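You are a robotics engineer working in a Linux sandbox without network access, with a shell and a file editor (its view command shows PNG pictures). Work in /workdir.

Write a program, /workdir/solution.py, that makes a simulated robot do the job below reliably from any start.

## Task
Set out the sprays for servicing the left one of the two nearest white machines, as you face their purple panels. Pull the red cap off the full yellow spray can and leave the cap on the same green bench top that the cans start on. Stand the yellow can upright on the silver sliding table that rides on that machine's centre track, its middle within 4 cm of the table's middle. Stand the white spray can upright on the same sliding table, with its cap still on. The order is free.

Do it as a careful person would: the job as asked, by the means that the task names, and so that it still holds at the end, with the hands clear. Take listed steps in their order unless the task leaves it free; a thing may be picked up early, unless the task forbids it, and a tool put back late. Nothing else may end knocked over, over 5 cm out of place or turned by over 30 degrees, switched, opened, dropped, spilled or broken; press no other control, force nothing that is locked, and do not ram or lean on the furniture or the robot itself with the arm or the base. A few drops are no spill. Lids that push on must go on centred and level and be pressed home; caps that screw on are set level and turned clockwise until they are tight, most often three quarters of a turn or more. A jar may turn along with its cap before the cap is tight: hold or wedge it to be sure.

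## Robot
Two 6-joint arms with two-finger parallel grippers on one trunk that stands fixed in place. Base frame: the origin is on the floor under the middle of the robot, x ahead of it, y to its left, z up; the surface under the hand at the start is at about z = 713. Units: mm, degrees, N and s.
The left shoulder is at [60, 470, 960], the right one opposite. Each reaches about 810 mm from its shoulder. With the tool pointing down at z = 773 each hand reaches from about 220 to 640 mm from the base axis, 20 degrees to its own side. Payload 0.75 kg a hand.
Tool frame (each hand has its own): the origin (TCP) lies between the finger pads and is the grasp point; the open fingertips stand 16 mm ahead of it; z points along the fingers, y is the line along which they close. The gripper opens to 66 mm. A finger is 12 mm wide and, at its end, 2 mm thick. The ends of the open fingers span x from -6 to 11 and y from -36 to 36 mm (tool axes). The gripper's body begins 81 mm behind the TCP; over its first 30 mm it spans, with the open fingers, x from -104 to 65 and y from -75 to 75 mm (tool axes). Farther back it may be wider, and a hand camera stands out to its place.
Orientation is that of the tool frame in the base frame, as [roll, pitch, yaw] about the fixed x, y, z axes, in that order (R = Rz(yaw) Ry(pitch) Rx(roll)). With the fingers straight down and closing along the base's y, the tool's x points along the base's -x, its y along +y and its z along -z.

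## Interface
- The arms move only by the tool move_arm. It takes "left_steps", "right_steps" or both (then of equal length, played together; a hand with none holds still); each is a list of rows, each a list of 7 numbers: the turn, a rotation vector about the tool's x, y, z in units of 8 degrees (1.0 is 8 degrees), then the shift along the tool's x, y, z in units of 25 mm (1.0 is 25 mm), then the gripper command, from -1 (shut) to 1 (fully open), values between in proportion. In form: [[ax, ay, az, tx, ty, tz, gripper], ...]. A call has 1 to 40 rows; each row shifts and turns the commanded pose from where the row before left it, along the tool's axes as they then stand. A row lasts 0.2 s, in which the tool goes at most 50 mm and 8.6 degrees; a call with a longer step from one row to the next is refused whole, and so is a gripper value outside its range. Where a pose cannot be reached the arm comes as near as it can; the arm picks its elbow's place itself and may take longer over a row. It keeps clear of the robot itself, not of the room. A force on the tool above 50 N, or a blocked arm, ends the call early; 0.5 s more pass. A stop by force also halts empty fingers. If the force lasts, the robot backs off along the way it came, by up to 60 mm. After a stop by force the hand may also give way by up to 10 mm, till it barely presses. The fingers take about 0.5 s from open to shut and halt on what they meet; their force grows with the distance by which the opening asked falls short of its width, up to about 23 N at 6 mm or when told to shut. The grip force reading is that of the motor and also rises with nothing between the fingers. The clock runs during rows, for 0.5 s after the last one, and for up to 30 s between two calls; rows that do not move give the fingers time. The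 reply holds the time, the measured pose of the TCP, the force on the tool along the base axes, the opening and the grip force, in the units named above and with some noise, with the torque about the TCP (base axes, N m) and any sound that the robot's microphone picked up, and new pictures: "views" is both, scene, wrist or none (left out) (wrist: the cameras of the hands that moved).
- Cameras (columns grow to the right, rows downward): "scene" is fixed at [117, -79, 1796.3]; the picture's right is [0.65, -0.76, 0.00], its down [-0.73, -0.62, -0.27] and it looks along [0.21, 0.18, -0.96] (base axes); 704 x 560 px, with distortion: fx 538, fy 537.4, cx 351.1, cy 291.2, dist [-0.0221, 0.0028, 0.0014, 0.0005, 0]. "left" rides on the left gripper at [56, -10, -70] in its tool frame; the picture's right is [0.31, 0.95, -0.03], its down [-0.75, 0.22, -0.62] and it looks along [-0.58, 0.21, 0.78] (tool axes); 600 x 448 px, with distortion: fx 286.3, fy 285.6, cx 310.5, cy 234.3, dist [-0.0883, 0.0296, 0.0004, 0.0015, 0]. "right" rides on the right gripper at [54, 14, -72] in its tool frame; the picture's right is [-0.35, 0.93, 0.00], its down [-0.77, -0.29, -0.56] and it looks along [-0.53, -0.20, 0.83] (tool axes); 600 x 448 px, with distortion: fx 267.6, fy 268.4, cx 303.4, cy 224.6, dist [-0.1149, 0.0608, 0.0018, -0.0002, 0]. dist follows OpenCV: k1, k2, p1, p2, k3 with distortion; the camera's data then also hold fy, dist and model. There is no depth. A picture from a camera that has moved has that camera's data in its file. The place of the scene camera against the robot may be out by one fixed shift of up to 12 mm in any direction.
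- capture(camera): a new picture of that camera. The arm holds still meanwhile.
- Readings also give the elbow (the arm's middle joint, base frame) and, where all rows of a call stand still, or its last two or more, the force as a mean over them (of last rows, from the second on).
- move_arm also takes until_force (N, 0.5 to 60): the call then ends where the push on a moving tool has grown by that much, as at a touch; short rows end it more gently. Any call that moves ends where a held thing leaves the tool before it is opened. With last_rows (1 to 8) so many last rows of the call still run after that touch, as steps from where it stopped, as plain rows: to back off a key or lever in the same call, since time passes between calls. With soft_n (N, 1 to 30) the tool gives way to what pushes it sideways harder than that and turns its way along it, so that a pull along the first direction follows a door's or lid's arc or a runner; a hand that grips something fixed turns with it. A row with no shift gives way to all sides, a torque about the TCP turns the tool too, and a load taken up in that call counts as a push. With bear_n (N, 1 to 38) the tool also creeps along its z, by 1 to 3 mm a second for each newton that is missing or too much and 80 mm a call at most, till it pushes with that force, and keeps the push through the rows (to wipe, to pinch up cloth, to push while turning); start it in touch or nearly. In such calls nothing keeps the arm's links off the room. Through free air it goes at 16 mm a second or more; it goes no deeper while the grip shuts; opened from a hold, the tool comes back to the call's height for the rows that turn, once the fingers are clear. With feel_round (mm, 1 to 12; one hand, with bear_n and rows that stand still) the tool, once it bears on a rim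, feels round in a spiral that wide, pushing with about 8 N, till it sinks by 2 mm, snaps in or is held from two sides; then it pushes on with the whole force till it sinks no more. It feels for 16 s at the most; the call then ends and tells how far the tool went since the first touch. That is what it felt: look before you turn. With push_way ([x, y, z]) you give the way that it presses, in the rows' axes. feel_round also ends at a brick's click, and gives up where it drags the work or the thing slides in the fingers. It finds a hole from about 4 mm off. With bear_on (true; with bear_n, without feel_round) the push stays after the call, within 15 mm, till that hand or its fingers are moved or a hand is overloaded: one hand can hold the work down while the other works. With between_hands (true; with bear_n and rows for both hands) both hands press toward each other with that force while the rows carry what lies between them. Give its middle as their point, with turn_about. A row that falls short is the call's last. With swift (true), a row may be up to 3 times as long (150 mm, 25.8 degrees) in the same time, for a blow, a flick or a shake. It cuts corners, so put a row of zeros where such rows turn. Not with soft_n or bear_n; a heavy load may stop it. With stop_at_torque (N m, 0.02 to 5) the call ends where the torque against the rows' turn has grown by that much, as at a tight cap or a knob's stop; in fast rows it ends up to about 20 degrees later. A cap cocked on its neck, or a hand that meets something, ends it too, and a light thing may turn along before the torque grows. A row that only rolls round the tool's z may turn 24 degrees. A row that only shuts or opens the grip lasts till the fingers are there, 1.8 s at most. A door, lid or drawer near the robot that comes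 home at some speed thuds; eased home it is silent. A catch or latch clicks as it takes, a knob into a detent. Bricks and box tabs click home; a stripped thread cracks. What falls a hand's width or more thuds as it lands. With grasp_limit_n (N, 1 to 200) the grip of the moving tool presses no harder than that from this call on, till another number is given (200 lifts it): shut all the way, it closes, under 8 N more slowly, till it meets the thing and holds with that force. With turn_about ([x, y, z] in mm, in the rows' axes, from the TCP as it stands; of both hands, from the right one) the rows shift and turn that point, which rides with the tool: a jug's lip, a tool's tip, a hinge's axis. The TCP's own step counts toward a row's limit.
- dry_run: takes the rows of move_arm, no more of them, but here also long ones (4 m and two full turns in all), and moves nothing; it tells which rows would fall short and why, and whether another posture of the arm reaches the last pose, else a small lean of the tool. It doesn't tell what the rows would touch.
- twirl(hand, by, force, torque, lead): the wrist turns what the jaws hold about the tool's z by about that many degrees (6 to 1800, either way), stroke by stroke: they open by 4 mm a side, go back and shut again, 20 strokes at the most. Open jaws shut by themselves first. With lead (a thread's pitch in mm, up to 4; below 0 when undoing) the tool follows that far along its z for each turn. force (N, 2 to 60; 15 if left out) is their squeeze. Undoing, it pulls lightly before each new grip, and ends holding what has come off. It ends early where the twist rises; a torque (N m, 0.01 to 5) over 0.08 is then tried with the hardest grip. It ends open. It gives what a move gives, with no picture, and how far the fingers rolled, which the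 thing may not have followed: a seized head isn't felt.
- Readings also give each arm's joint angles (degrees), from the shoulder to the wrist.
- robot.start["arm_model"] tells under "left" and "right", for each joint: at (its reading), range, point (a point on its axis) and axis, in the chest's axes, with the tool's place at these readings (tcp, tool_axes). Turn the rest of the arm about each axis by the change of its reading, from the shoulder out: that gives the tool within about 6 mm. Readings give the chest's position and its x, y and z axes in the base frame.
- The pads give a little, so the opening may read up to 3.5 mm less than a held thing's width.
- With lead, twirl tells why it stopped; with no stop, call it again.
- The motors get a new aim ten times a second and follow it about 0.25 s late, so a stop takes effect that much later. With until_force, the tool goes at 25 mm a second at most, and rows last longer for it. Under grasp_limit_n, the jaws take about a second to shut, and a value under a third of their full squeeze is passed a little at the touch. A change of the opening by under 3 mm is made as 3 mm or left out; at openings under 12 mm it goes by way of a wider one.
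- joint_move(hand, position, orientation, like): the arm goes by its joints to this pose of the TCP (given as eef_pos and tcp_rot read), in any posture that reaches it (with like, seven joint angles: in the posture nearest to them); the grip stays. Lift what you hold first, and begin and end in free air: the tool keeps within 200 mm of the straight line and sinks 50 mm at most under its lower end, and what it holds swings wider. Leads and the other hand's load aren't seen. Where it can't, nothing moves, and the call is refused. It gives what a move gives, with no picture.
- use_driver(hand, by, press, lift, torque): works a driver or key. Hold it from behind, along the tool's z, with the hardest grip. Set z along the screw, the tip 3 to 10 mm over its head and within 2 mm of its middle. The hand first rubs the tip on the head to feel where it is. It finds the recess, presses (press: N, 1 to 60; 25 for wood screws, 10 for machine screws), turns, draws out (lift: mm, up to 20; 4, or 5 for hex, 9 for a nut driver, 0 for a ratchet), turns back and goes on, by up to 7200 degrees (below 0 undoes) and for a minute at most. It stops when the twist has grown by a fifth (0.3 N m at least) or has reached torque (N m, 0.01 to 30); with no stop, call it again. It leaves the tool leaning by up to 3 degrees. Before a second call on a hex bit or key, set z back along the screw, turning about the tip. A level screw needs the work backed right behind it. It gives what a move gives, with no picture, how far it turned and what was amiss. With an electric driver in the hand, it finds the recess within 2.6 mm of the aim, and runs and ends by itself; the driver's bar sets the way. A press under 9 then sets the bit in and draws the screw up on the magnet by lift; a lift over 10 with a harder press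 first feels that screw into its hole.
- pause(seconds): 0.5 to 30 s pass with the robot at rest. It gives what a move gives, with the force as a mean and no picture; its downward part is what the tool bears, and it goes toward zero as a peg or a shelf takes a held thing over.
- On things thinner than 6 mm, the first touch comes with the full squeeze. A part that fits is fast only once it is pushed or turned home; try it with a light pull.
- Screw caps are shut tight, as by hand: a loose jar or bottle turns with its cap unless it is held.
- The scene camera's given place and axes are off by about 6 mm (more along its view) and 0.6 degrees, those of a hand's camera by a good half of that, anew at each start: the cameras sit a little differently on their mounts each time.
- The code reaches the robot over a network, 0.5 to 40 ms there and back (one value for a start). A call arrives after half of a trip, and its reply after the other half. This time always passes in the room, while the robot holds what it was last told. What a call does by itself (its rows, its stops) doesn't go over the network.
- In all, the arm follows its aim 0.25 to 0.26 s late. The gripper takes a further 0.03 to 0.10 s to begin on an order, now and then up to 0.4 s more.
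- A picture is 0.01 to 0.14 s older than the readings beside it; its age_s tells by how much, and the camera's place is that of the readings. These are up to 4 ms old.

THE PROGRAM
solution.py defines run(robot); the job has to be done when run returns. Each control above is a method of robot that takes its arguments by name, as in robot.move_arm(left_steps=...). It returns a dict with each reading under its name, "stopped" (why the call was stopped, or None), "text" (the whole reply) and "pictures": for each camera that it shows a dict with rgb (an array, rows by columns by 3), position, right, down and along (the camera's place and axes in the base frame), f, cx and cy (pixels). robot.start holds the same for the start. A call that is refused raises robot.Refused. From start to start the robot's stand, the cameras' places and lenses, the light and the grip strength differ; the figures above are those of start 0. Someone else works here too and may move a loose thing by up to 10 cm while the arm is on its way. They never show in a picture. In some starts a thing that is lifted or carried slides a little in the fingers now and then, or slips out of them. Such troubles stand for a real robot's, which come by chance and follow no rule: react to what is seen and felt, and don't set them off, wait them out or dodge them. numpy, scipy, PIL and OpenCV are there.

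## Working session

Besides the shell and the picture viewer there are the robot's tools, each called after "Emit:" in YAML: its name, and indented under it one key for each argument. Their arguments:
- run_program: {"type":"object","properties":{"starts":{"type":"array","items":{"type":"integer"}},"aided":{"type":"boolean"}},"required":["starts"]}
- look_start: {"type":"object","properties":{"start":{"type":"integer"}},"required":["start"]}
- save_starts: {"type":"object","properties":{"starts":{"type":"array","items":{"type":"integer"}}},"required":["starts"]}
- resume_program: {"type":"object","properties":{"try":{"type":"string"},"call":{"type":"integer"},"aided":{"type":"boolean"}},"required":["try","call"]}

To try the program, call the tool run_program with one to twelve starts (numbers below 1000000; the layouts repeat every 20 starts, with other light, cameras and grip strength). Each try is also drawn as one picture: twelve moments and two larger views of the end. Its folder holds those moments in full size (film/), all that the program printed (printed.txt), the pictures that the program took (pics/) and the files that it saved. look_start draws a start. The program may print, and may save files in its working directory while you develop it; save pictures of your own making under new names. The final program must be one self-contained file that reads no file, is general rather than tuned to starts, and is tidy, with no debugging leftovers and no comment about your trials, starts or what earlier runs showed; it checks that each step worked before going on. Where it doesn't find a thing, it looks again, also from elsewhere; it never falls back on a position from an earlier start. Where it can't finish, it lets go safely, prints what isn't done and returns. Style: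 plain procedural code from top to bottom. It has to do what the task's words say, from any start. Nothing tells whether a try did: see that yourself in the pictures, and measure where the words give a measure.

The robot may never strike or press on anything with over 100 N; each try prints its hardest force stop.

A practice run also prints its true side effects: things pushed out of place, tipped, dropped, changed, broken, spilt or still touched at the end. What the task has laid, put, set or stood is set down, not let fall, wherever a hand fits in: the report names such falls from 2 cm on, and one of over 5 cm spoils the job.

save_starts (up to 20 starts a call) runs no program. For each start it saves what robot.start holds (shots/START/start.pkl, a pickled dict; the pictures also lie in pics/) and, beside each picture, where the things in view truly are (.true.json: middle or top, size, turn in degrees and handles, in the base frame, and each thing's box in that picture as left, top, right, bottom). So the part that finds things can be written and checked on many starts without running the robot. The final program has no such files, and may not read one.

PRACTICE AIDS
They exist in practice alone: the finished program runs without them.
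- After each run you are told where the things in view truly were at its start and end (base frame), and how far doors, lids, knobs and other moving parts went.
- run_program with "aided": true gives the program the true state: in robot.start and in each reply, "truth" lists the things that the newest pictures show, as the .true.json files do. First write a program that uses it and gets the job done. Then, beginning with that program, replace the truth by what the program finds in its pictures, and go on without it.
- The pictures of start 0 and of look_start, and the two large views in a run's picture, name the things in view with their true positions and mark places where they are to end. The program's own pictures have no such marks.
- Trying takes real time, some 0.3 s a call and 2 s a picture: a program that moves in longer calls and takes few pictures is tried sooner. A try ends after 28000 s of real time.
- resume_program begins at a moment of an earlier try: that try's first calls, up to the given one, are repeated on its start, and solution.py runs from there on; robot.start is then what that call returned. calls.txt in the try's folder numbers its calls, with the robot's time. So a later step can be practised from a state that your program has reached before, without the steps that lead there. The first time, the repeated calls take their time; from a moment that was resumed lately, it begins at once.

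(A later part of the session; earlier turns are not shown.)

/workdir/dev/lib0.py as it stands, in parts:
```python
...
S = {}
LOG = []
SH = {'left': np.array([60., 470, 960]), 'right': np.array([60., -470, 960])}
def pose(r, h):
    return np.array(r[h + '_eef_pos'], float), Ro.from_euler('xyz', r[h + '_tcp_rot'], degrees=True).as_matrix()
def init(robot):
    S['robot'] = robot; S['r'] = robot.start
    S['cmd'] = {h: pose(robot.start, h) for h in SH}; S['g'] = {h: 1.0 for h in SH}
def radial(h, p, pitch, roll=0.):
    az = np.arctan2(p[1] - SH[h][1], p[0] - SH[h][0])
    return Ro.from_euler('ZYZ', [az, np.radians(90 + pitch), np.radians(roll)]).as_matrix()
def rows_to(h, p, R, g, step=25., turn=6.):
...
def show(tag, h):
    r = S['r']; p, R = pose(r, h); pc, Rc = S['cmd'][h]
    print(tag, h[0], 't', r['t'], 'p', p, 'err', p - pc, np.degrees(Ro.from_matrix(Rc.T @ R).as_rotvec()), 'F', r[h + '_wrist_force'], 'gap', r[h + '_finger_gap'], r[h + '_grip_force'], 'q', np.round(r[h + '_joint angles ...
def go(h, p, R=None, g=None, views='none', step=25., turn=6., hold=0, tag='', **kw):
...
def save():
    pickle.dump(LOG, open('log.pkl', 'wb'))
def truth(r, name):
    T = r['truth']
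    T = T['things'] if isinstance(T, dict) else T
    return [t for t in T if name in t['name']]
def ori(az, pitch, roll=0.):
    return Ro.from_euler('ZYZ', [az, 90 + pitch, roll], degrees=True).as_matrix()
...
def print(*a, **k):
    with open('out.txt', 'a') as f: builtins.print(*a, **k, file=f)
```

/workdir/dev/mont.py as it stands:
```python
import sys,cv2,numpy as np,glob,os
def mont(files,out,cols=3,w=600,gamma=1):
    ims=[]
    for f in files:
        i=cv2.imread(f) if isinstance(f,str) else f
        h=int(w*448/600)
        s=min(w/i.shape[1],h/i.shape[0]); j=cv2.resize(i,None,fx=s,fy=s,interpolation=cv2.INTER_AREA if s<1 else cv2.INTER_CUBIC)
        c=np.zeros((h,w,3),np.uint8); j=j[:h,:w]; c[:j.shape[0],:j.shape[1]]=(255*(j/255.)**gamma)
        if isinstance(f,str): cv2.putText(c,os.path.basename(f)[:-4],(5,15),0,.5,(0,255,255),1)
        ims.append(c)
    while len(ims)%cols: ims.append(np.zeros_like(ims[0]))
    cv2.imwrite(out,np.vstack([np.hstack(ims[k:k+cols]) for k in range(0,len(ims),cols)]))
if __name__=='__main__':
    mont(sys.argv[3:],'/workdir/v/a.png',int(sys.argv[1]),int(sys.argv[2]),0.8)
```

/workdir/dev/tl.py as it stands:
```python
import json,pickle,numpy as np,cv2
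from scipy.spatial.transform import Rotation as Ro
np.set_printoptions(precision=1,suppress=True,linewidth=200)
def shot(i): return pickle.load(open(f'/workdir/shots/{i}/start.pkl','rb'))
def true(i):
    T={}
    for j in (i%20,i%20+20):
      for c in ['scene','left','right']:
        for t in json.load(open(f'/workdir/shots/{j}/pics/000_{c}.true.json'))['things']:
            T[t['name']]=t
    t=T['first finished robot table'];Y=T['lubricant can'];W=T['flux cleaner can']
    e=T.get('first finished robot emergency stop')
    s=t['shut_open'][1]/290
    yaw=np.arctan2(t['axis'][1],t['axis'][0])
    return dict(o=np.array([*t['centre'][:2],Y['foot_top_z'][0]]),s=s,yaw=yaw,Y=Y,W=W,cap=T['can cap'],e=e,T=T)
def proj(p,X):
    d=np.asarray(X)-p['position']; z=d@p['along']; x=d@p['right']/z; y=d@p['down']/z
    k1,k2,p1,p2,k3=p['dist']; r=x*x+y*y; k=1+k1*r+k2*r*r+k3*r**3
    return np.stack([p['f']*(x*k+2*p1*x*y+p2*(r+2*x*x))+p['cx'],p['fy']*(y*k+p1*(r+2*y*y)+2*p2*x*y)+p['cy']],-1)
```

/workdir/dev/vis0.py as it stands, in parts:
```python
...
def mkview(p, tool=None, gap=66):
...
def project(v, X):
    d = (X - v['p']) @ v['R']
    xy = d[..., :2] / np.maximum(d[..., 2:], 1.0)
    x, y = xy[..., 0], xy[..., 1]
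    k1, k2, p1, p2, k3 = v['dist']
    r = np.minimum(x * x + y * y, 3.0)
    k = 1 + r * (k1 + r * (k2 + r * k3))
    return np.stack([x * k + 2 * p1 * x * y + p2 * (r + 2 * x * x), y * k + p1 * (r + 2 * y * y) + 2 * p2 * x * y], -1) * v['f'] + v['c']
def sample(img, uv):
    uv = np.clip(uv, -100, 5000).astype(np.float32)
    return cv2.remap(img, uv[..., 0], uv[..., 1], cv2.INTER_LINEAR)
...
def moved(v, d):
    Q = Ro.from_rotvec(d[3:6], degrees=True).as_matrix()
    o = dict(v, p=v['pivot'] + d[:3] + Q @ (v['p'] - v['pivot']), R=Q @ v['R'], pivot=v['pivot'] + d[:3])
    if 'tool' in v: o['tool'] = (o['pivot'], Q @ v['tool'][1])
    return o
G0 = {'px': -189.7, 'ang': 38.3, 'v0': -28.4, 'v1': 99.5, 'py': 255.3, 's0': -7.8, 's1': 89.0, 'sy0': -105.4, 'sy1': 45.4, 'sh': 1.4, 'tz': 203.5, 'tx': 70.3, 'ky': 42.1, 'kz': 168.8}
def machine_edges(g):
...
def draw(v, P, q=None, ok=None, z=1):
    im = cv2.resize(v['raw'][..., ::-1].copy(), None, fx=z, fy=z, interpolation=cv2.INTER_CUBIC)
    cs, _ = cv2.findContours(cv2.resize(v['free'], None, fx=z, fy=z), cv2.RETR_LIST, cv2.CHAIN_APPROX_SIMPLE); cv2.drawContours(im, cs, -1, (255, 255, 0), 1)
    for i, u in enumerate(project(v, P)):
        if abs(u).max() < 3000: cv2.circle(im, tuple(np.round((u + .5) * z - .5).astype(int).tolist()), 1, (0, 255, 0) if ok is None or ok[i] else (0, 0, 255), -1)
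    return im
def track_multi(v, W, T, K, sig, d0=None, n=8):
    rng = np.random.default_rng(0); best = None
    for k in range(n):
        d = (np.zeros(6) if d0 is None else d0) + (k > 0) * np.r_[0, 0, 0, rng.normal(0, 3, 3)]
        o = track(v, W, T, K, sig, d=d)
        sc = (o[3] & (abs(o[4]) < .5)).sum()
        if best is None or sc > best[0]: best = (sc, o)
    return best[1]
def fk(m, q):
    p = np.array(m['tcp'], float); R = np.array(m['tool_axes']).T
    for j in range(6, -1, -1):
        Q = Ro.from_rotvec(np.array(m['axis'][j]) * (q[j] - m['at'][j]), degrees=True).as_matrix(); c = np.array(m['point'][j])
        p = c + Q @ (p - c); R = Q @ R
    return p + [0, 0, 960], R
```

View /workdir/v/a.png

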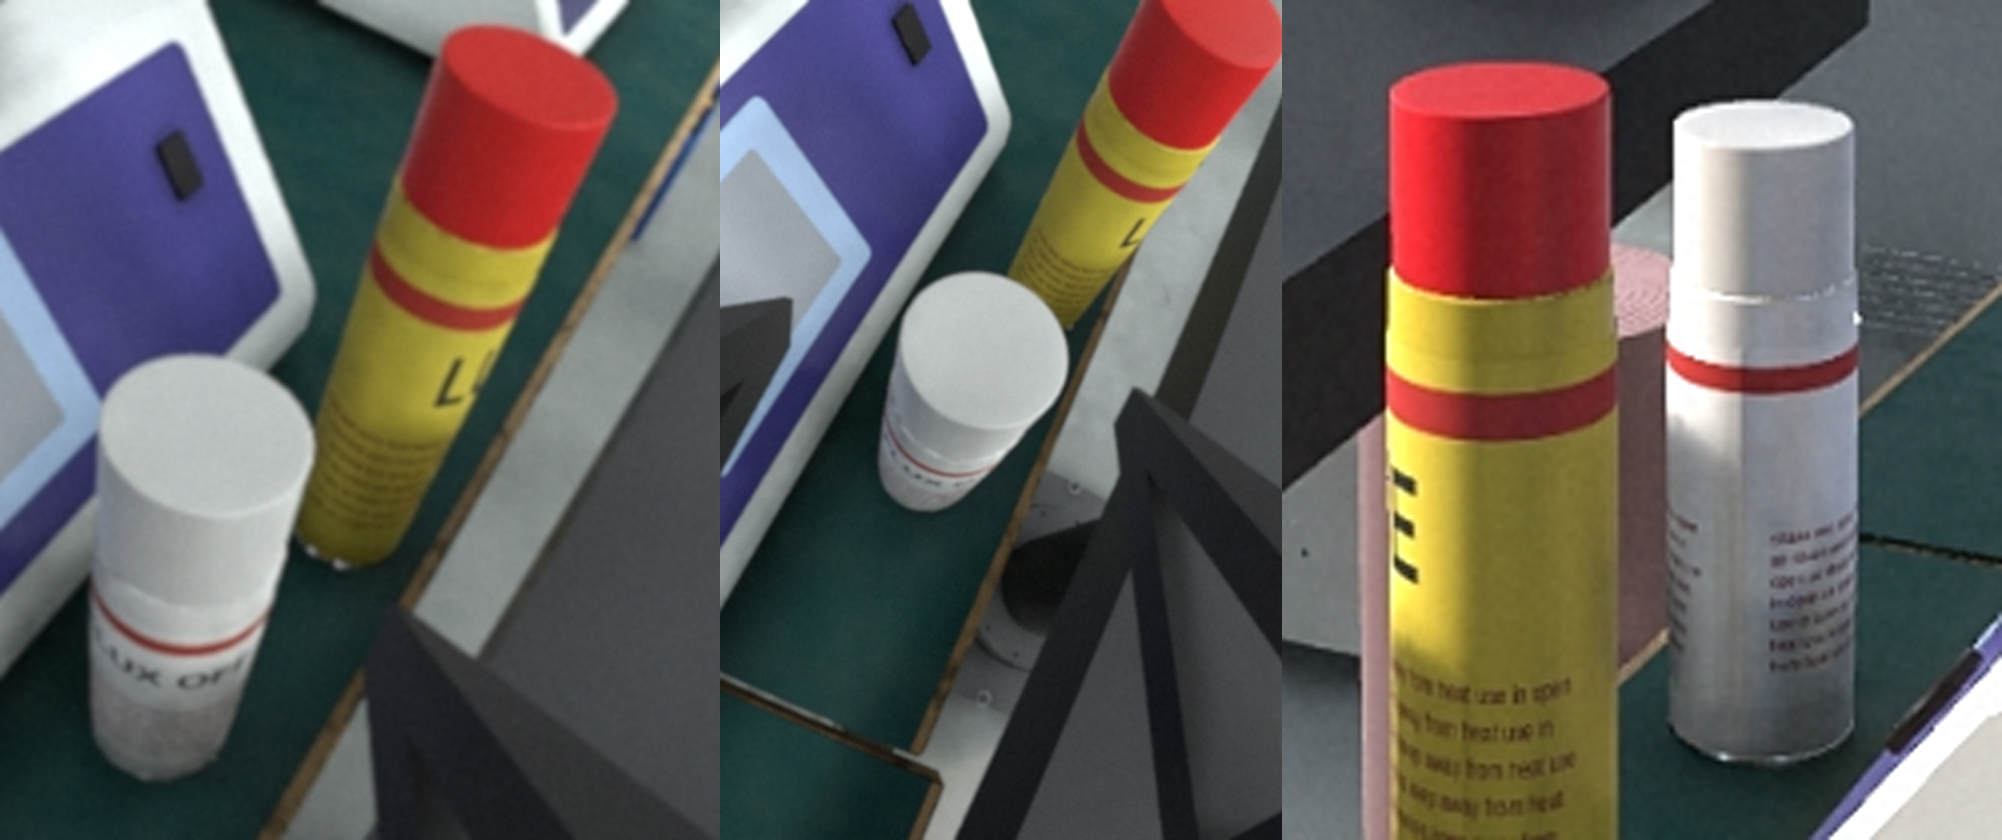

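```bash
cd /workdir/dev; cat > t6.py <<'EOF'
from tl import *
from vis0 import *
from lib0 import pose
from mont import mont
from scipy.ndimage import gaussian_filter1d as gf
def fedges(g,gap):
    P=[];T=[]
    for sg in (-1,1):
        k='a' if sg<0 else 'b'
        a=np.array([g['x0'+k],sg*(gap/2+g['y0']),g['z0']]);b=np.array([g['x1'+k],sg*(gap/2+g['y0']),g['z0']])
        a2=np.array([g['x0'+k]+g['dx0'],sg*(gap/2+g['y1']),-24]);a1=np.array([g['x0'+k],sg*(gap/2+g['y0']),g['z0']])
        b1=b+[0,sg*g['th'],0];b2=np.array([g['x1'+k]+g['dx1'],sg*(gap/2+g['y2']),-24])
        for p,q,m in ((a2,a1,14),(a,b,4),(b1,b2,14)):
            l=np.linalg.norm(q-p);t=(q-p)/l
            P.append(p+np.linspace(3,l-3,m)[:,None]*t);T.append(np.tile(t*-sg,(m,1)))
    return np.vstack(P),np.vstack(T)
def fe(v,P,T,reach):
    uv = project(v, P); t = project(v, P + T) - uv; t /= np.linalg.norm(t, axis=1, keepdims=True) + 1e-9
    n = -np.stack([t[:, 1], -t[:, 0]], 1)
    s = np.arange(-reach - 4, reach + 4.1, 0.5)
    at = uv[:, None] + s[None, :, None] * n[:, None]
    c = sum(sample(v['img'], at + k * t[:, None]) for k in (-2, -1, 0, 1, 2)) / 5
    lum=c.mean(2);raw=gf(lum,1.6,axis=1,order=1)[:,7:-7]
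    resp=raw[:,1:-1]*(raw[:, 1:-1] >= raw[:, :-2]) * (raw[:, 1:-1] > raw[:, 2:])*(c.max(2)[:,:-16]<.42*v['white'])*(np.ptp(c,axis=2)[:,:-16]<14)
    s=s[8:-8];j = (resp * (1 - 0.4 * (s / reach) ** 2)).argmax(1); i = np.arange(len(j))
    a, b, c2 = raw[i, j], raw[i, j + 1], raw[i, j + 2]
    off = s[j] + 0.25 * (a - c2) / np.minimum(a - 2 * b + c2, -1e-6)
    return uv+off[:,None]*n,n,resp[i,j]>4
V=[]
for i in range(40):
    d=shot(i)
    for c in ('left','right'):
        v=mkview(d['pictures'][c]);p,R=pose(d,c);v['p']=R.T@(v['p']-p);v['R']=R.T@v['R'];v['pivot']=v['p']
        V.append(dict(v=v,d=np.zeros(6),sig=np.array([2,2,2,.25,.25,.25]),name=(i,c),gap=d[c+'_finger_gap']))
g=dict(x0a=-6,x1a=6,x0b=-6,x1b=6,y0=0,z0=16,dx0=-5,y1=3,th=2,dx1=5,y2=25);keys=list(g)
for it in range(4):
    U=[];P,T=fedges(g,66)
    for w in V:
        d=w['d'];v=w['v']
        for reach in (20,10,5,3):
            q,n,ok=fe(moved(v,d),P,T,reach);sc=max(.5,reach/6)
            def res(d):
                e = ((project(moved(v, d), P[ok]) - q[ok]) * n[ok]).sum(1) / sc
                return np.r_[np.sign(e) * np.sqrt(np.log1p(e * e)), d / w['sig']]
            d=least_squares(res,d).x
            if it==0:break
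        w.update(d=d,q=q,n=n,ok=ok)
        if ok.sum()>20:U.append(w)
    def res(x):
        P,_=fedges(dict(g,**dict(zip(keys,x))),66);o=[]
        for k,w in enumerate(U):
            d=x[len(keys)+6*k:][:6];ok=w['ok']
            o+=[((project(moved(w['v'],d),P[ok])-w['q'][ok])*w['n'][ok]).sum(1)/.5,d/w['sig']]
        return np.concatenate(o)
    x=np.r_[[g[k] for k in keys],np.concatenate([w['d'] for w in U])]
    for _ in range(6):
        r=res(x);J=np.zeros((len(r),len(x)));own=np.concatenate([[k]*(w['ok'].sum()+6) for k,w in enumerate(U)])
        for j in range(len(keys)):
            y=x.copy();y[j]+=1e-3;J[:,j]=(res(y)-r)/1e-3
        for j in range(6):
            y=x.copy();y[len(keys)+j::6]+=1e-3;J[np.arange(len(r)),len(keys)+6*own+j]=(res(y)-r)/1e-3
        ww=1/(1+r*r/4);x=x-np.linalg.solve(J.T@(J*ww[:,None]),J.T@(ww*r))
    for k,w in enumerate(U): w['d']=x[len(keys)+6*k:][:6]
    g.update(zip(keys,x));print(len(U),np.median(abs(r))*.5,{k:round(float(v),2) for k,v in g.items()})
np.set_printoptions(precision=2)
print(np.std([w['d'] for w in U],0),np.mean([w['d'] for w in U],0))
mont([draw(moved(w['v'],w['d']),P,ok=w['ok']) for w in V[:3]],'../v/a.png',gamma=.7)
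EOF
time python3 t6.py; cat out.txt 2>/dev/null
```

```text
75 0.16541049224643067 {'x0a': -2.69, 'x1a': 7.48, 'x0b': -3.26, 'x1b': 7.36, 'y0': 1.54, 'z0': 18.87, 'dx0': -13.53, 'y1': 5.55, 'th': 3.36, 'dx1': 8.08, 'y2': 24.62}
79 0.07970657501292422 {'x0a': 0.33, 'x1a': 9.89, 'x0b': 0.23, 'x1b': 9.85, 'y0': -0.24, 'z0': 15.0, 'dx0': -13.99, 'y1': 3.57, 'th': 2.46, 'dx1': 8.03, 'y2': 18.69}
78 0.07594258507644466 {'x0a': 0.86, 'x1a': 10.37, 'x0b': 0.79, 'x1b': 10.32, 'y0': -0.56, 'z0': 14.06, 'dx0': -13.58, 'y1': 3.14, 'th': 2.38, 'dx1': 7.8, 'y2': 17.95}
78 0.07646141095144908 {'x0a': 0.85, 'x1a': 10.36, 'x0b': 0.78, 'x1b': 10.31, 'y0': -0.55, 'z0': 14.07, 'dx0': -13.58, 'y1': 3.15, 'th': 2.39, 'dx1': 7.81, 'y2': 17.94}
[2.94 2.34 3.06 0.16 0.16 0.26] [-0.01  0.41  0.26 -0.01  0.   -0.01]
real	0m11.005s
user	0m12.773s
sys	0m0.530s
```

View /workdir/v/a.png

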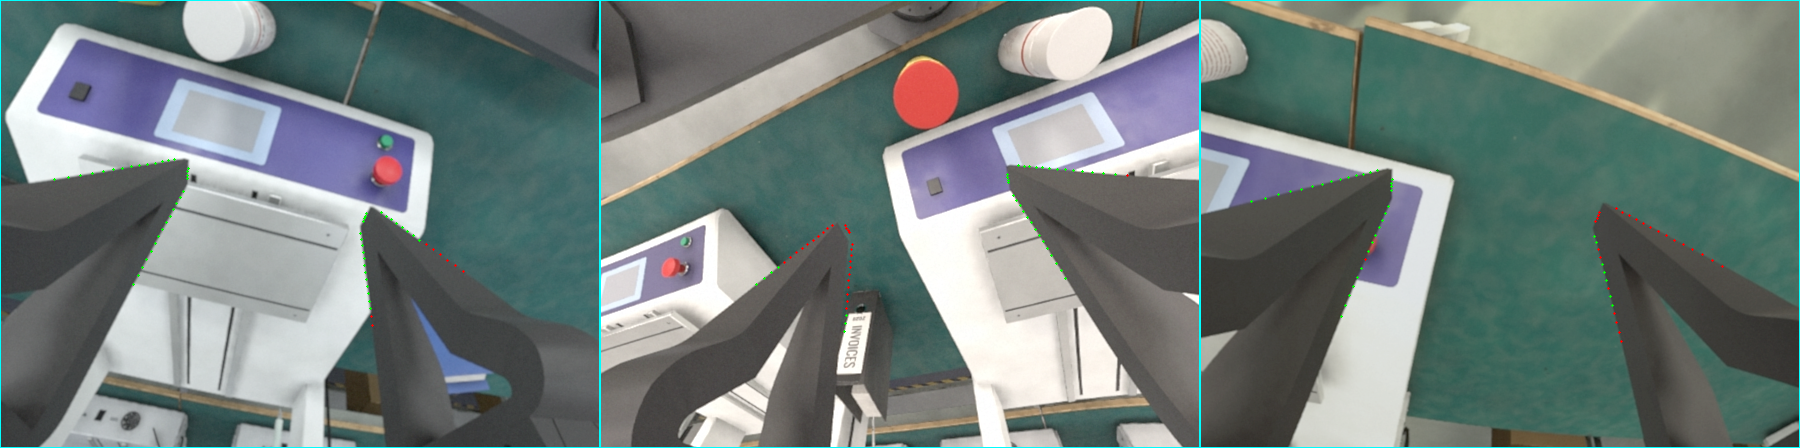

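```bash
cd /workdir/dev; cat > lib1.py <<'EOF'
def setup_truth(robot):
    t = truth(robot.start, 'robot table')[0]; Y = truth(robot.start, 'lubricant')[0]
    R = Ro.from_euler('z', np.arctan2(t['axis'][1], t['axis'][0])).as_matrix(); P, T, K = machine_edges(G0)
    S['edges'] = (P @ R.T * t['shut_open'][1] / 290 + [*t['centre'][:2], Y['foot_top_z'][0]], T @ R.T, K)
    S['corr'] = {h: (np.zeros(3), np.eye(3)) for h in SH}
def true_pose(h):
    p, R = pose(S['r'], h); dp, dR = S['corr'][h]
    return p + dp, dR @ R
def snap(h, tag='cap'):
    pic = S['robot'].capture(camera=h)
    LOG.append((tag, h, S['cmd'].get(h), dict(S['r'], pictures=pic['pictures'], truth=pic.get('truth'))))
    return pic['pictures'][h]
def locate(h, n=4):
    v = mkview(snap(h), pose(S['r'], h), S['r'][h + '_finger_gap']); dp, dR = S['corr'][h]
    d, q, nn, ok, e = track_multi(v, *S['edges'], np.array([15, 15, 15, 4, 4, 4.]), d0=np.r_[dp, Ro.from_matrix(dR).as_rotvec(degrees=True)], n=n)
    print('  locate', d, ok.sum(), np.sqrt(np.mean(e[ok] ** 2)))
    if ok.sum() > 35: S['corr'][h] = (d[:3], Ro.from_rotvec(d[3:], degrees=True).as_matrix())
def goto(h, p, R, n=3, tol=1., **kw):
    dp, dR = S['corr'][h]
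    go(h, p - dp, dR.T @ R, **kw)
    for k in range(n):
        e = p - true_pose(h)[0]
        if np.linalg.norm(e) < tol: break
        go(h, S['cmd'][h][0] + 0.7 * e, tag='  fix')
EOF
cat > e3.py <<'EOF'
def run(robot):
    init(robot); setup_truth(robot)
    W = truth(robot.start, 'flux')[0]; top = np.array([*W['centre'][:2], W['foot_top_z'][1] + 10])
    h = 'left'
    for p, pitch, roll in [([300, 300, 1250], 70, -90), ([280, 250, 1250], 30, -170)]:
        go(h, p, radial(h, p, pitch, roll)); locate(h)
    R = ori(-78, 10, -180); a = R[:, 2] * [1, 1, 0]; a /= np.linalg.norm(a)
    goto(h, top + [0, 0, 80] - 40 * a, R, n=0); locate(h)
    goto(h, top + [0, 0, 40], R, n=0); locate(h, 1)
    for depth in (-8, 0, 10, 20, 30, 38):
        goto(h, top + [0, 0, -18] + depth * a, R)
        go(h, S['cmd'][h][0], g=-1, hold=2, tag='GRIP %d' % depth); snap(h)
        go(h, S['cmd'][h][0], g=1, hold=2); snap(h)
        print([t['centre'] for t in truth(LOG[-1][3], 'flux')])
    goto(h, top + [0, 0, 60] + depth * a, R, n=0)
    save()
EOF
cat lib0.py vis0.py lib1.py e3.py > ../solution.py
```

```text
(no output)
```

Emit:
run_program:
  starts: [4]
  aided: true

```text
start 4: the program ran to its end; ended at 56 s after 57 calls; force stops 1, the hardest at 50 N; side effects: none; picture: runs/006_start4/film.png
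truly, at the start (base frame, mm): lubricant can middle [313.0, -121.0, 927.0], turned -62.0 degrees; first finished robot table middle [614.0, 94.0, 1003.0], slid to 0.0 (shut 0.0, open 307.0); flux cleaner can middle [314.0, 79.0, 900.0], turned -169.0 degrees; first finished robot emergency stop middle [426.0, 308.0, 949.0], slid to 0.0 (shut 0.0, open 8.0); first finished robot start button middle [402.0, 307.0, 888.0], slid to -0.0 (shut 0.0, open 4.0); second finished robot emergency stop middle [422.0, -709.0, 949.0], slid to 0.0 (shut 0.0, open 8.0); can cap middle [313.0, -121.0, 1040.0], turned -62.0 degrees; second finished robot start button middle [398.0, -709.0, 888.0], slid to -0.0 (shut 0.0, open 4.0); can cap middle [314.0, 79.0, 985.0], turned -169.0 degrees
truly, at the end (base frame, mm): lubricant can middle [313.0, -121.0, 927.0], turned -62.0 degrees; first finished robot table middle [614.0, 94.0, 1003.0], slid to 0.0 (shut 0.0, open 307.0); flux cleaner can middle [323.0, 78.0, 900.0], turned -167.0 degrees; can cap middle [323.0, 78.0, 985.0], turned -167.0 degrees; can cap middle [313.0, -121.0, 1040.0], turned -62.0 degrees; first finished robot emergency stop middle [426.0, 308.0, 949.0], slid to 0.0 (shut 0.0, open 8.0); second finished robot emergency stop middle [422.0, -709.0, 949.0], slid to 0.0 (shut 0.0, open 8.0); first finished robot start button middle [402.0, 307.0, 888.0], slid to -0.0 (shut 0.0, open 4.0); second finished robot start button middle [398.0, -709.0, 888.0], slid to -0.0 (shut 0.0, open 4.0)
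truly, parts that move: first finished robot table slides from 0 (shut) to 307 (open) mm: 0 at the start, 0 to 0 on the way, 0 at the end; first finished robot emergency stop slides from 0 (shut) to 8 (open) mm: 0 at the start, 0 to 0 on the way, 0 at the end; first finished robot start button slides from 0 (shut) to 4 (open) mm: -0 at the start, -0 to -0 on the way, -0 at the end; second finished robot emergency stop slides from 0 (shut) to 8 (open) mm: 0 at the start, 0 to 0 on the way, 0 at the end; second finished robot start button slides from 0 (shut) to 4 (open) mm: -0 at the start, -0 to -0 on the way, -0 at the end
```

```bash
cd /workdir; d=$(ls -d runs/* | tail -1); grep -v fix $d/out.txt | cut -c1-170; ls $d/pics/*left.png | wc -l;  python3 dev/mont.py 4 400 $(ls $d/pics/*left.png | sed -n '3,6p;8p;12p;14p;16p')
```

```text
 l t 2.6 p [ 297.4  300.6 1248.5] err [-2.6  0.6 -1.5] [-0.6 -0.3  0.2] F [-6.5, 6.3, -15.4] gap 66.0 0.1 q [36, -15, 0, 70, 0, 106, 90] 
  locate [-2.3  8.4  2.6 -1.4  2.7 -0.3] 97 0.09558341916844466
 l t 6.1 p [ 281.   246.8 1247.8] err [ 1.  -3.2 -2.2] [ 0.1 -0.8  0.7] F [6.6, -4.6, 12.2] gap 66.0 0.1 q [46, -37, 0, 105, -1, 53, 171] 
  locate [-3.4  4.6 -2.5 -1.7  3.7 -0.3] 149 0.051845053317342085
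 l t 8.6 p [ 308.8  113.8 1094.5] err [-0.3  0.2  3. ] [ 0.5 -0.4  1.3] F [1.4, -1.5, 6.0] gap 66.0 0.1 q [39, -12, 0, 129, 106, 38, 56] 
  locate [ 8.2  9.   9.1 -2.4  2.4  1.4] 50 0.08532489672872973
 l t 9.9 p [ 304.3   72.8 1036.4] err [-1.5  2.8 -3.5] [-0.  -1.1  0.5] F [-8.0, 9.8, -0.6] gap 66.0 0.0 q [45, -1, 0, 128, 120, 39, 42] 
  locate [ 9.6  9.9  8.2 -2.4  2.2  2. ] 34 0.08604104257482083
 l t 11.2 p [ 304.4   72.6 1008.5] err [ 0.2 -5.2 26.6] [ 0.2  2.8 -0.3] F [-0.2, -2.3, 23.7] gap 66.0 0.1 q [45, 4, 0, 132, 131, 47, 30] 
GRIP -8 l t 19.7 p [ 303.1   70.5 1010.9] err [ -2.6 -18.5  84.4] [-0.3 11.  -0.1] F [-5.1, -0.4, 14.0] gap 46.8 29.0 q [44, 8, 0, 133, 137, 58, 22] 
 l t 21.1 p [ 305.5   71.5 1009.6] err [ -0.2 -17.5  83.1] [ 0.2 10.8  1. ] F [2.9, -0.6, 12.6] gap 66.0 0.5 q [44, 8, 0, 133, 138, 58, 21] 
[[324.0, 80.0, 903.0]]
 l t 22.3 p [ 304.9   64.1 1034.8] err [-0.9 -5.9 52.9] [-0.1  6.9 -2. ] F [-1.3, 1.3, -9.7] gap 65.8 0.1 q [46, 3, 0, 130, 132, 48, 32] 
GRIP 0 l t 26.3 p [ 303.    60.  1010.8] err [ -1.9 -25.8 112. ] [-0.4 14.7 -1.4] F [-1.9, -3.6, 29.0] gap 51.7 29.1 q [46, 12, 0, 132, 141, 63, 20] 
 l t 27.7 p [304.2  64.7 971.1] err [ -0.7 -21.1  72.3] [-0.1  8.7 -0.6] F [0.8, -3.2, 4.8] gap 65.8 0.1 q [45, 15, 0, 133, 140, 61, 18] 
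[[320.0, 79.0, 900.0]]
 l t 29.1 p [ 306.6   54.2 1035.9] err [-1.3 -6.  54. ] [-0.2  6.5 -1.8] F [-0.4, 2.4, -10.3] gap 65.8 0.1 q [46, 4, 0, 128, 132, 47, 32] 
GRIP 10 l t 33.0 p [307.5  57.  983.5] err [ -0.7 -18.7  71.2] [-0.1  8.7 -0.7] F [4.4, -2.4, 2.9] gap 53.3 29.3 q [46, 13, 0, 131, 140, 58, 20] 
 l t 34.2 p [306.8  57.1 982.3] err [ -1.4 -18.6  70. ] [-0.2  8.4 -0.7] F [2.9, -4.8, 1.4] gap 66.0 0.1 q [46, 13, 0, 131, 139, 58, 20] 
[[320.0, 79.0, 900.0]]
 l t 35.4 p [ 309.2   44.8 1036.7] err [-0.8 -5.6 54.8] [-0.2  6.5 -2. ] F [-0.7, 2.5, -9.9] gap 66.0 0.1 q [47, 5, 0, 126, 133, 46, 33] 
GRIP 20 l t 39.4 p [309.6  47.  983.7] err [ -1.  -19.1  73.6] [-0.3  8.6 -0.7] F [-0.8, -1.9, 7.6] gap 51.2 29.0 q [47, 14, 0, 129, 140, 57, 20] 
 l t 40.7 p [310.   47.1 982.9] err [ -0.6 -19.   72.8] [-0.2  8.5 -0.7] F [-0.2, -2.4, 5.8] gap 66.0 0.1 q [47, 14, 0, 129, 140, 57, 20] 
[[321.0, 79.0, 900.0]]
 l t 42.1 p [ 312.3   34.8 1038.2] err [ 0.2 -5.8 56.3] [-0.3  6.5 -1.9] F [0.4, 2.4, -9.2] gap 66.0 0.0 q [48, 7, 0, 124, 133, 45, 33] 
GRIP 30 l t 46.1 p [311.   37.3 983.8] err [ -0.9 -18.8  74.4] [-0.2  8.5 -0.5] F [-1.1, -2.7, 7.7] gap 49.1 28.8 q [48, 15, 0, 127, 141, 56, 20] 
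 l t 47.4 p [310.9  37.2 982.8] err [ -1.  -18.9  73.4] [-0.4  8.7 -0.6] F [1.2, -3.7, 6.2] gap 66.0 0.0 q [48, 16, 0, 127, 141, 56, 20] 
[[321.0, 79.0, 900.0]]
 l t 48.8 p [ 313.7   27.1 1037.7] err [-0.  -5.7 55.8] [ 0.   6.5 -2. ] F [-1.0, 2.7, -9.5] gap 66.0 0.1 q [49, 8, 0, 122, 134, 44, 33] 
GRIP 38 l t 53.0 p [ 312.6   23.9 1024.5] err [ -0.4 -24.3 134.9] [ 0.3 15.9  2. ] F [-7.1, 3.5, 46.6] gap 46.3 29.1 q [49, 14, 0, 124, 144, 59, 18] 
 l t 54.4 p [ 312.6   23.9 1024.6] err [ -0.4 -24.3 135. ] [ 0.3 16.   1.7] F [-5.6, 5.3, 44.0] gap 66.0 0.0 q [49, 14, 0, 124, 144, 59, 18] 
[[323.0, 78.0, 900.0]]
 l t 56.3 p [ 311.2   36.2 1114.7] err [-2.5  3.4 54.8] [-0.6  6.7 -1.9] F [-0.4, -0.1, -8.7] gap 66.0 0.0 q [48, -2, 0, 117, 118, 37, 52] 
17
```

View /workdir/v/a.png

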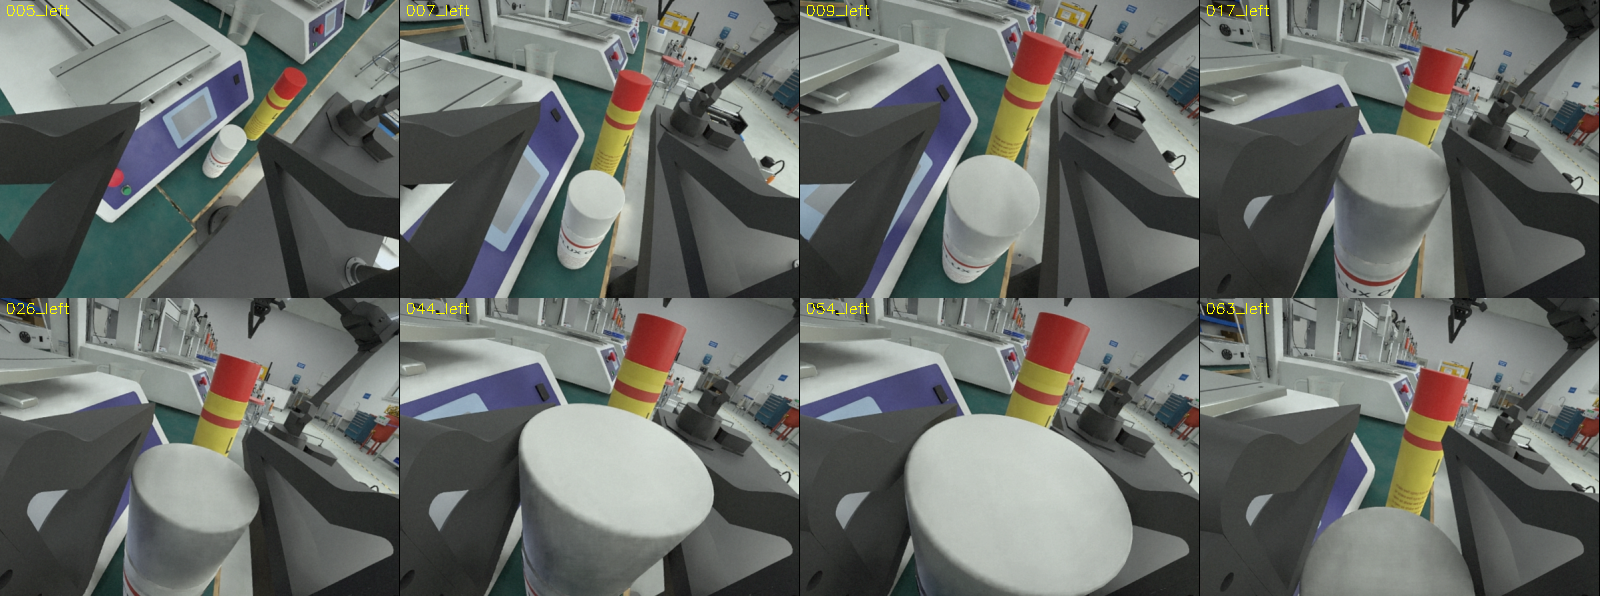

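```bash
cd /workdir/dev; cat > lib2.py <<'EOF'
def follow(h, path, g=None, hold=0, tag='', **kw):
    if g is not None: S['g'][h] = g
    p0, R0 = pose(S['r'], h); rows = []
    for p, R in path:
        S['cmd'][h] = (p0, R0); rows += rows_to(h, p, R, S['g'][h], 40, 8); p0, R0 = p, R
    rows = [[float(v) for v in r] for r in rows + [[0] * 6 + [S['g'][h]]] * hold]
    for k in range(0, len(rows), 40):
        S['r'] = S['robot'].move_arm(**{h + '_steps': rows[k:k + 40]}, **kw)
        if S['r']['stopped']: break
    S['cmd'][h] = (p0, R0); show(tag, h)
def jmove(h, q):
    m = S['robot'].start['arm_model'][h]; q0 = np.array(S['r'][h + '_joint angles'])
    n = int(abs(q - q0).max() / 6) + 1
    follow(h, [fk(m, q0 + (q - q0) * (k + 1) / n) for k in range(n)], hold=1)
EOF
cat > gen4.py <<'EOF'
from tl import *
from vis0 import *
i=0;d=shot(i);t=true(i);R=Ro.from_euler('z',t['yaw']).as_matrix();P,T,K=machine_edges(G0);W=P@R.T*t['s']+t['o']
rng=np.random.default_rng(1);h='left';m=d['arm_model'][h]
tool=(np.array(d[h+'_eef_pos']),Ro.from_euler('xyz',d[h+'_tcp_rot'],degrees=True).as_matrix());v=mkview(d['pictures'][h],tool)
cp=tool[1].T@(v['p']-tool[0]);cR=tool[1].T@v['R'];Q=[];q0=np.array(d[h+'_joint angles'])
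while len(Q)<34:
    q=np.array([rng.uniform(10,75),rng.uniform(-45,25),0,rng.uniform(50,160),rng.uniform(-60,140),rng.uniform(15,115),rng.uniform(-170,170)])
    if abs(q-q0).max()>110: continue
    p,Rt=fk(m,q)
    if p[0]>500 or p[0]<130 or p[1]<-50 or Rt[2,2]>-.1 or p[2]>1250: continue
    w=dict(v,p=p+Rt@cp,R=Rt@cR);uv=project(w,W);vis=(sample(v['free'],uv[None])[0]>0)&(((W-w['p'])@w['R'])[:,2]>50)
    if vis[K==0].sum()<75 or vis[K==1].sum()<25: continue
    if min(fk(m,q0+(q-q0)*a)[0][2] for a in np.linspace(0,1,12))<1050: continue
    Q.append(q.round().tolist());q0=q
print('Q =',Q)
EOF
python3 gen4.py > e4.py; cat >> e4.py <<'EOF'
def run(robot):
    init(robot)
    p = [300, -450, 1200]; go('right', p, radial('right', p, 80))
    for q in Q:
        jmove('left', np.array(q)); snap('left')
    save()
EOF
cat lib0.py vis0.py lib1.py lib2.py e4.py > ../solution.py
```

```text
(no output)
```

Emit:
run_program:
  starts: [0]
  aided: true

```text
start 0: the program ran to its end; ended at 121 s after 69 calls; force stops 0; side effects: none; picture: runs/007_start0/film.png
truly, at the start (base frame, mm): lubricant can middle [265.0, -82.0, 820.0], turned -70.0 degrees; first finished robot table middle [537.0, 107.0, 895.0], slid to 0.0 (shut 0.0, open 275.0); flux cleaner can middle [274.0, 67.0, 797.0], turned -159.0 degrees; can cap middle [265.0, -82.0, 913.0], turned -70.0 degrees; can cap middle [274.0, 67.0, 867.0], turned -159.0 degrees; first finished robot emergency stop middle [361.0, 291.0, 847.0], slid to 0.0 (shut 0.0, open 8.0); first finished robot start button middle [339.0, 290.0, 791.0], slid to -0.0 (shut 0.0, open 4.0)
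truly, at the end (base frame, mm): lubricant can middle [265.0, -82.0, 820.0], turned -70.0 degrees; first finished robot table middle [537.0, 107.0, 895.0], slid to 0.0 (shut 0.0, open 275.0); flux cleaner can middle [274.0, 67.0, 797.0], turned -159.0 degrees; first finished robot emergency stop middle [361.0, 291.0, 847.0], slid to 0.0 (shut 0.0, open 8.0); second finished robot emergency stop middle [398.0, -620.0, 847.0], slid to 0.0 (shut 0.0, open 8.0); first finished robot start button middle [339.0, 290.0, 791.0], slid to -0.0 (shut 0.0, open 4.0); can cap middle [274.0, 67.0, 867.0], turned -159.0 degrees; second finished robot start button middle [376.0, -621.0, 791.0], slid to -0.0 (shut 0.0, open 4.0); first finished robot tool slide middle [787.0, 284.0, 1166.0], slid to 0.0 (shut 0.0, open 66.0)
truly, parts that move: first finished robot table slides from 0 (shut) to 275 (open) mm: 0 at the start, 0 to 0 on the way, 0 at the end; first finished robot emergency stop slides from 0 (shut) to 8 (open) mm: 0 at the start, 0 to 0 on the way, 0 at the end; first finished robot start button slides from 0 (shut) to 4 (open) mm: -0 at the start, -0 to -0 on the way, -0 at the end; second finished robot emergency stop slides from 0 (shut) to 8 (open) mm: 0 at the start, 0 to 0 on the way, 0 at the end; second finished robot start button slides from 0 (shut) to 4 (open) mm: -0 at the start, -0 to -0 on the way, -0 at the end; first finished robot tool slide slides from 0 (shut) to 66 (open) mm: 0 at the start, 0 to 0 on the way, 0 at the end
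```

```bash
cd /workdir/dev; cat > t7.py <<'EOF'
from tl import *
from vis0 import *
import sys,os
def pose(r, h): return np.array(r[h + '_eef_pos'], float), Ro.from_euler('xyz', r[h + '_tcp_rot'], degrees=True).as_matrix()
L=pickle.load(open(sys.argv[1]+'/log.pkl','rb'));i=int(sys.argv[1].split('start')[1])
t=true(i);R=Ro.from_euler('z',t['yaw']).as_matrix();P,T,K=machine_edges(G0);W=P@R.T*t['s']+t['o']
h='left';m=shot(i%20)['arm_model'][h];f=sys.argv[1]+'/D.pkl'
if not os.path.exists('D.pkl'):
  D=[]
  for tag,_,cmd,r in L:
    if h not in r['pictures']: continue
    tool=pose(r,h);v=mkview(r['pictures'][h],tool,r[h+'_finger_gap']);J=np.array(r[h+'_joint angles'])
    pf,Rf=fk(m,J+[.4,-1.9,0,1.7,2.2,-4.3,2.3])
    d,q,n,ok,e=track_multi(v,W,T@R.T,K,np.array([20,20,20,6,6,6.]),d0=np.r_[pf-tool[0],Ro.from_matrix(Rf@tool[1].T).as_rotvec(degrees=True)],n=4)
    rms=np.sqrt(np.mean(e[ok]**2))
    if ok.sum()>70 and rms<.3:D.append((J,moved(v,d)['tool'],tool,r[h+'_wrist_force'],r[h+'_moment']))
  pickle.dump(D,open('D.pkl','wb'))
D=pickle.load(open('D.pkl','rb'));print(len(D))
def chain(q):
    Q=np.eye(3);t=np.zeros(3);A=[];C=[]
    for j in range(7):
        a=np.array(m['axis'][j]);c=np.array(m['point'][j]);A.append(Q@a);C.append(Q@c+t)
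        Qj=Ro.from_rotvec(a*(q[j]-m['at'][j]),degrees=True).as_matrix();t=t+Q@(c-Qj@c);Q=Q@Qj
    return np.array(A),np.array(C),Q@m['tcp']+t,Q@np.array(m['tool_axes']).T
def grav(q):
    A,C,p,R=chain(q);M=[(1,.79,C[1]+.69*(C[3]-C[1])),(3,.32,C[3]+.35*(C[5]-C[3])),(4,.41,C[3]+.84*(C[5]-C[3])),(5,.115,p-155*R[:,2]),(6,.6,p-105*R[:,2]-10*R[:,0])]
    return np.array([sum(np.cross(c-C[j],[0,0,-9.81e-3*w])@A[j] for k,w,c in M if k>=j) for j in (0,1,3,4,5,6)])
def fric(q,F,Mo):
    A,C,p,R=chain(q)
    return np.array([(np.cross(p-C[j],F)/1e3+Mo)@A[j] for j in (0,1,3,4,5,6)])
G=[grav(d[0]) for d in D];Fr=[fric(d[0],d[3],d[4]) for d in D]
np.set_printoptions(precision=2)
for name,on in (('off',(0,0,0)),('sag',(1,0,0)),('back',(0,1,0)),('sag+back',(1,1,0)),('all',(1,1,1))):
    sg=np.r_[[3]*6,[4]*3,[.4]*3,[2*on[0]+1e-4]*6,[2*on[1]+1e-4]*6,[2*on[2]+1e-4]*6,[1,1,1,.3]]
    def res(x):
        o=[x/sg];Z=Ro.from_euler('z',x[33],degrees=True).as_matrix()
        for (J,(p,Q),tool,_,_),g,fr in zip(D,G,Fr):
            p=Z@(p-t['o'])+t['o']+x[30:33];Q=Z@Q
            dq=x[:6]+x[12:18]*g+x[18:24]*np.tanh(g/.05)+x[24:30]*fr
            pf,Rf=fk(m,J+np.insert(dq,2,0));pf=pf+tool[0]-fk(m,J)[0]+Rf@x[6:9];Rf=Rf@Ro.from_rotvec(x[9:12],degrees=True).as_matrix()
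            o+=[Q.T@(pf-p)/1,Ro.from_matrix(Q.T@Rf).as_rotvec(degrees=True)/.2]
        return np.concatenate(o)
    s=least_squares(res,np.zeros(34),loss='soft_l1',max_nfev=12);e=s.fun[34:].reshape(-1,6)*[1,1,1,.2,.2,.2];print(name,'rms',np.sqrt((e**2).mean(0)));print(s.x[:30].reshape(-1,6)[[0,1]+[2+k for k in range(3) if on[k]]])
    if name=='sag+back':E=e
np.set_printoptions(precision=1)
for d,e in list(zip(D,E))[:14]:print(d[0].astype(int),e)
EOF
rm -f D.pkl; time python3 t7.py $(ls -d ../runs/* | tail -1)
```

```text
33
off rms [1.18 1.28 0.79 0.19 0.14 0.16]
[[-0.46 -0.33 -0.25  2.89 -4.03  1.57]
 [-0.08  1.77 -4.89  0.21 -0.1  -0.13]]
sag rms [1.94 2.31 3.34 0.21 0.2  0.22]
[[-0.11 -2.18  0.34  2.93 -3.83  1.02]
 [ 0.8   0.33 -3.47  0.24 -0.09 -0.67]
 [-0.    0.1   0.22  1.22 -0.22  0.14]]
back rms [1.18 1.32 0.92 0.16 0.15 0.13]
[[-0.27 -0.5  -0.08  2.89 -3.69  1.68]
 [ 0.13  1.75 -5.37  0.21 -0.11 -0.03]
 [ 0.    0.04 -0.08  0.15 -0.33  0.18]]
sag+back rms [1.29 1.6  1.04 0.2  0.3  0.16]
[[-0.22 -1.26  0.5   3.01 -3.99  1.41]
 [ 0.87  1.16 -6.47  0.23  0.13 -0.18]
 [-0.    0.09 -0.1  -0.14  0.07  0.01]
 [ 0.   -0.07  0.45  0.12 -0.26  0.14]]
all rms [1.13 1.29 0.73 0.17 0.12 0.13]
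[[-0.52 -0.6  -0.02  2.89 -3.98  1.75]
 [-0.04  1.78 -5.03  0.19 -0.12  0.05]
 [ 0.    0.03 -0.01 -0.07 -0.06 -0.06]
 [-0.   -0.   -0.01  0.18 -0.02  0.17]
 [ 0.04 -0.03  0.02 -0.09 -0.03 -0.54]]
[ 11 -31   0 124  55  31 152] [ 0.8 -0.3 -0.8  0.1  0.7 -0.1]
[ 22 -20   0 111  25  26 158] [ 1.4 -1.2 -1.1  0.1  0.5 -0.3]
[ 15 -33   0 132  81  33 110] [ 0.5 -0.4 -0.4  0.   0.2 -0. ]
[ 74 -28   0  93 -12  80  22] [ 2.1 -0.2  0.8  0.   0.   0.2]
[ 22 -41   0 118   2  70 -82] [ 0.  -0.1  0.3 -0.2  0.   0. ]
[ 57  -5   0  91 -19 112 -18] [ 0.7 -0.3 -0.6  0.   0.6  0.1]
[ 55   2   0  52   4 101  51] [ 1.5 -2.9  0.3 -0.2  0.1  0.3]
[ 56  19   0  49  -1 102  34] [-1.7 -3.1 -0.6 -0.2  0.3  0.4]
[ 73 -40   0 131 -47  68 -48] [ 1.5 -1.   2.1 -0.2  0.2 -0. ]
[ 47   6   0  73 -10  92 -65] [-0.2  1.8 -1.8  0.2  0.2  0.1]
[ 63 -34   0 127 -12  57  21] [ 1.3  1.5  0.8 -0.1 -0.   0. ]
[ 16 -35   0  91  19  93 -56] [-2.7 -2.3  0.8 -0.1  0.   0. ]
[ 16 -10   0  89  24  80 -85] [-1.6  1.7 -0.7  0.1  0.1 -0.1]
[ 40 -33   0 128 -39  44 -95] [ 1.  -0.5 -0.3 -0.2  0.3 -0.2]
real	0m20.899s
user	0m20.567s
sys	0m0.197s
```

```bash
cd /workdir/dev; python3 - <<'EOF'
s=open('t7.py').read()
s=s.replace("[1,1,1,.3]]","[2,2,2,.3,.3,.3,.005]]").replace("Z=Ro.from_euler('z',x[33],degrees=True).as_matrix()","Z=Ro.from_rotvec(x[33:36],degrees=True).as_matrix()").replace("p=Z@(p-t['o'])","p=(1+x[36])*Z@(p-t['o'])")
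s=s.replace("np.zeros(34),loss='soft_l1',max_nfev=12);e=s.fun[34:]","np.zeros(37),method='lm',x_scale=sg,ftol=1e-4);print(s.x[30:]*[1,1,1,1,1,1,100]);e=s.fun[37:]").replace("[:14]","[:0]")
open('t7.py','w').write(s)
EOF
time python3 t7.py $(ls -d ../runs/* | tail -1)
```

```text
33
[13.58 -7.97  3.89  0.15 -0.59 -0.44  0.06]
off rms [0.7  0.84 0.58 0.14 0.09 0.12]
[[-0.03 -0.53 -0.35  2.68 -3.99  1.32]
 [ 0.16  1.74 -4.82  0.06 -0.04 -0.02]]
[12.55 -7.09  1.52  0.27 -0.47 -0.46  0.1 ]
sag rms [0.69 0.84 0.58 0.14 0.11 0.13]
[[-0.03 -0.62 -0.13  2.69 -3.97  1.32]
 [ 0.08  1.77 -4.5   0.06 -0.04 -0.02]
 [-0.    0.03 -0.02  0.51  0.01  1.65]]
[12.99 -7.5   2.22  0.24 -0.49 -0.45  0.09]
back rms [0.72 0.84 0.66 0.13 0.09 0.11]
[[-0.03 -0.52 -0.22  2.67 -3.93  1.35]
 [ 0.04  1.76 -4.53  0.07 -0.04 -0.02]
 [ 0.    0.04 -0.1   0.1  -0.03  0.17]]
[12.39 -6.98  1.26  0.29 -0.45 -0.46  0.11]
sag+back rms [0.71 0.85 0.59 0.14 0.1  0.12]
[[-0.03 -0.62 -0.08  2.67 -3.95  1.34]
 [ 0.07  1.75 -4.51  0.07 -0.05 -0.02]
 [ 0.    0.03 -0.02  0.22  0.06 -0.05]
 [-0.    0.01 -0.03  0.08 -0.03  0.18]]
[12.1  -6.72  1.26  0.3  -0.45 -0.46  0.05]
all rms [0.71 0.87 0.58 0.14 0.1  0.12]
[[-0.03 -0.66  0.01  2.67 -3.99  1.33]
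 [ 0.05  1.81 -4.5   0.05 -0.05 -0.02]
 [ 0.    0.02 -0.03  0.16  0.02 -0.07]
 [-0.    0.01  0.    0.09  0.01  0.18]
 [ 0.01 -0.02  0.02 -0.07 -0.03 -0.55]]
real	0m6.077s
user	0m6.145s
sys	0m0.063s
```

```bash
cd /workdir/dev; sed -i 's/\[2,2,2,.3,.3,.3,.005\]/[20,20,20,.3,.3,.3,.005]/' t7.py; python3 t7.py $(ls -d ../runs/* | tail -1)
```

```text
33
[19.05 -5.85  5.84  0.03 -0.82 -0.02  0.17]
off rms [0.71 0.7  0.45 0.11 0.09 0.12]
[[-0.49 -0.55 -0.55  2.66 -4.01  1.27]
 [-0.    1.84 -4.31  0.02 -0.05 -0.02]]
[19.14 -5.96  5.95  0.03 -0.82 -0.02  0.18]
sag rms [0.71 0.7  0.44 0.11 0.09 0.11]
[[-0.49 -0.5  -0.67  2.67 -3.97  1.28]
 [-0.02  1.85 -4.31  0.02 -0.05 -0.02]
 [-0.   -0.01  0.02  0.01 -0.09  0.85]]
[18.86 -5.69  5.25  0.06 -0.78 -0.02  0.2 ]
back rms [0.71 0.7  0.45 0.11 0.09 0.11]
[[-0.49 -0.55 -0.37  2.66 -3.97  1.29]
 [-0.02  1.84 -4.28  0.03 -0.05 -0.02]
 [ 0.    0.02 -0.17  0.02 -0.03  0.1 ]]
[19.07 -5.91  5.77  0.04 -0.81 -0.02  0.19]
sag+back rms [0.71 0.7  0.45 0.11 0.09 0.11]
[[-0.49 -0.52 -0.43  2.66 -3.96  1.3 ]
 [-0.03  1.84 -4.31  0.02 -0.05 -0.02]
 [ 0.   -0.01  0.01 -0.05 -0.04 -0.06]
 [-0.    0.03 -0.19  0.02 -0.03  0.09]]
[18.98 -5.78  5.66  0.04 -0.8  -0.02  0.18]
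all rms [0.71 0.71 0.46 0.11 0.09 0.11]
[[-0.49 -0.55 -0.38  2.66 -3.98  1.29]
 [-0.02  1.85 -4.34  0.02 -0.05 -0.02]
 [ 0.   -0.01  0.   -0.07 -0.04 -0.07]
 [ 0.    0.03 -0.17  0.02 -0.01  0.1 ]
 [-0.01 -0.    0.01 -0.04 -0.01 -0.38]]
```

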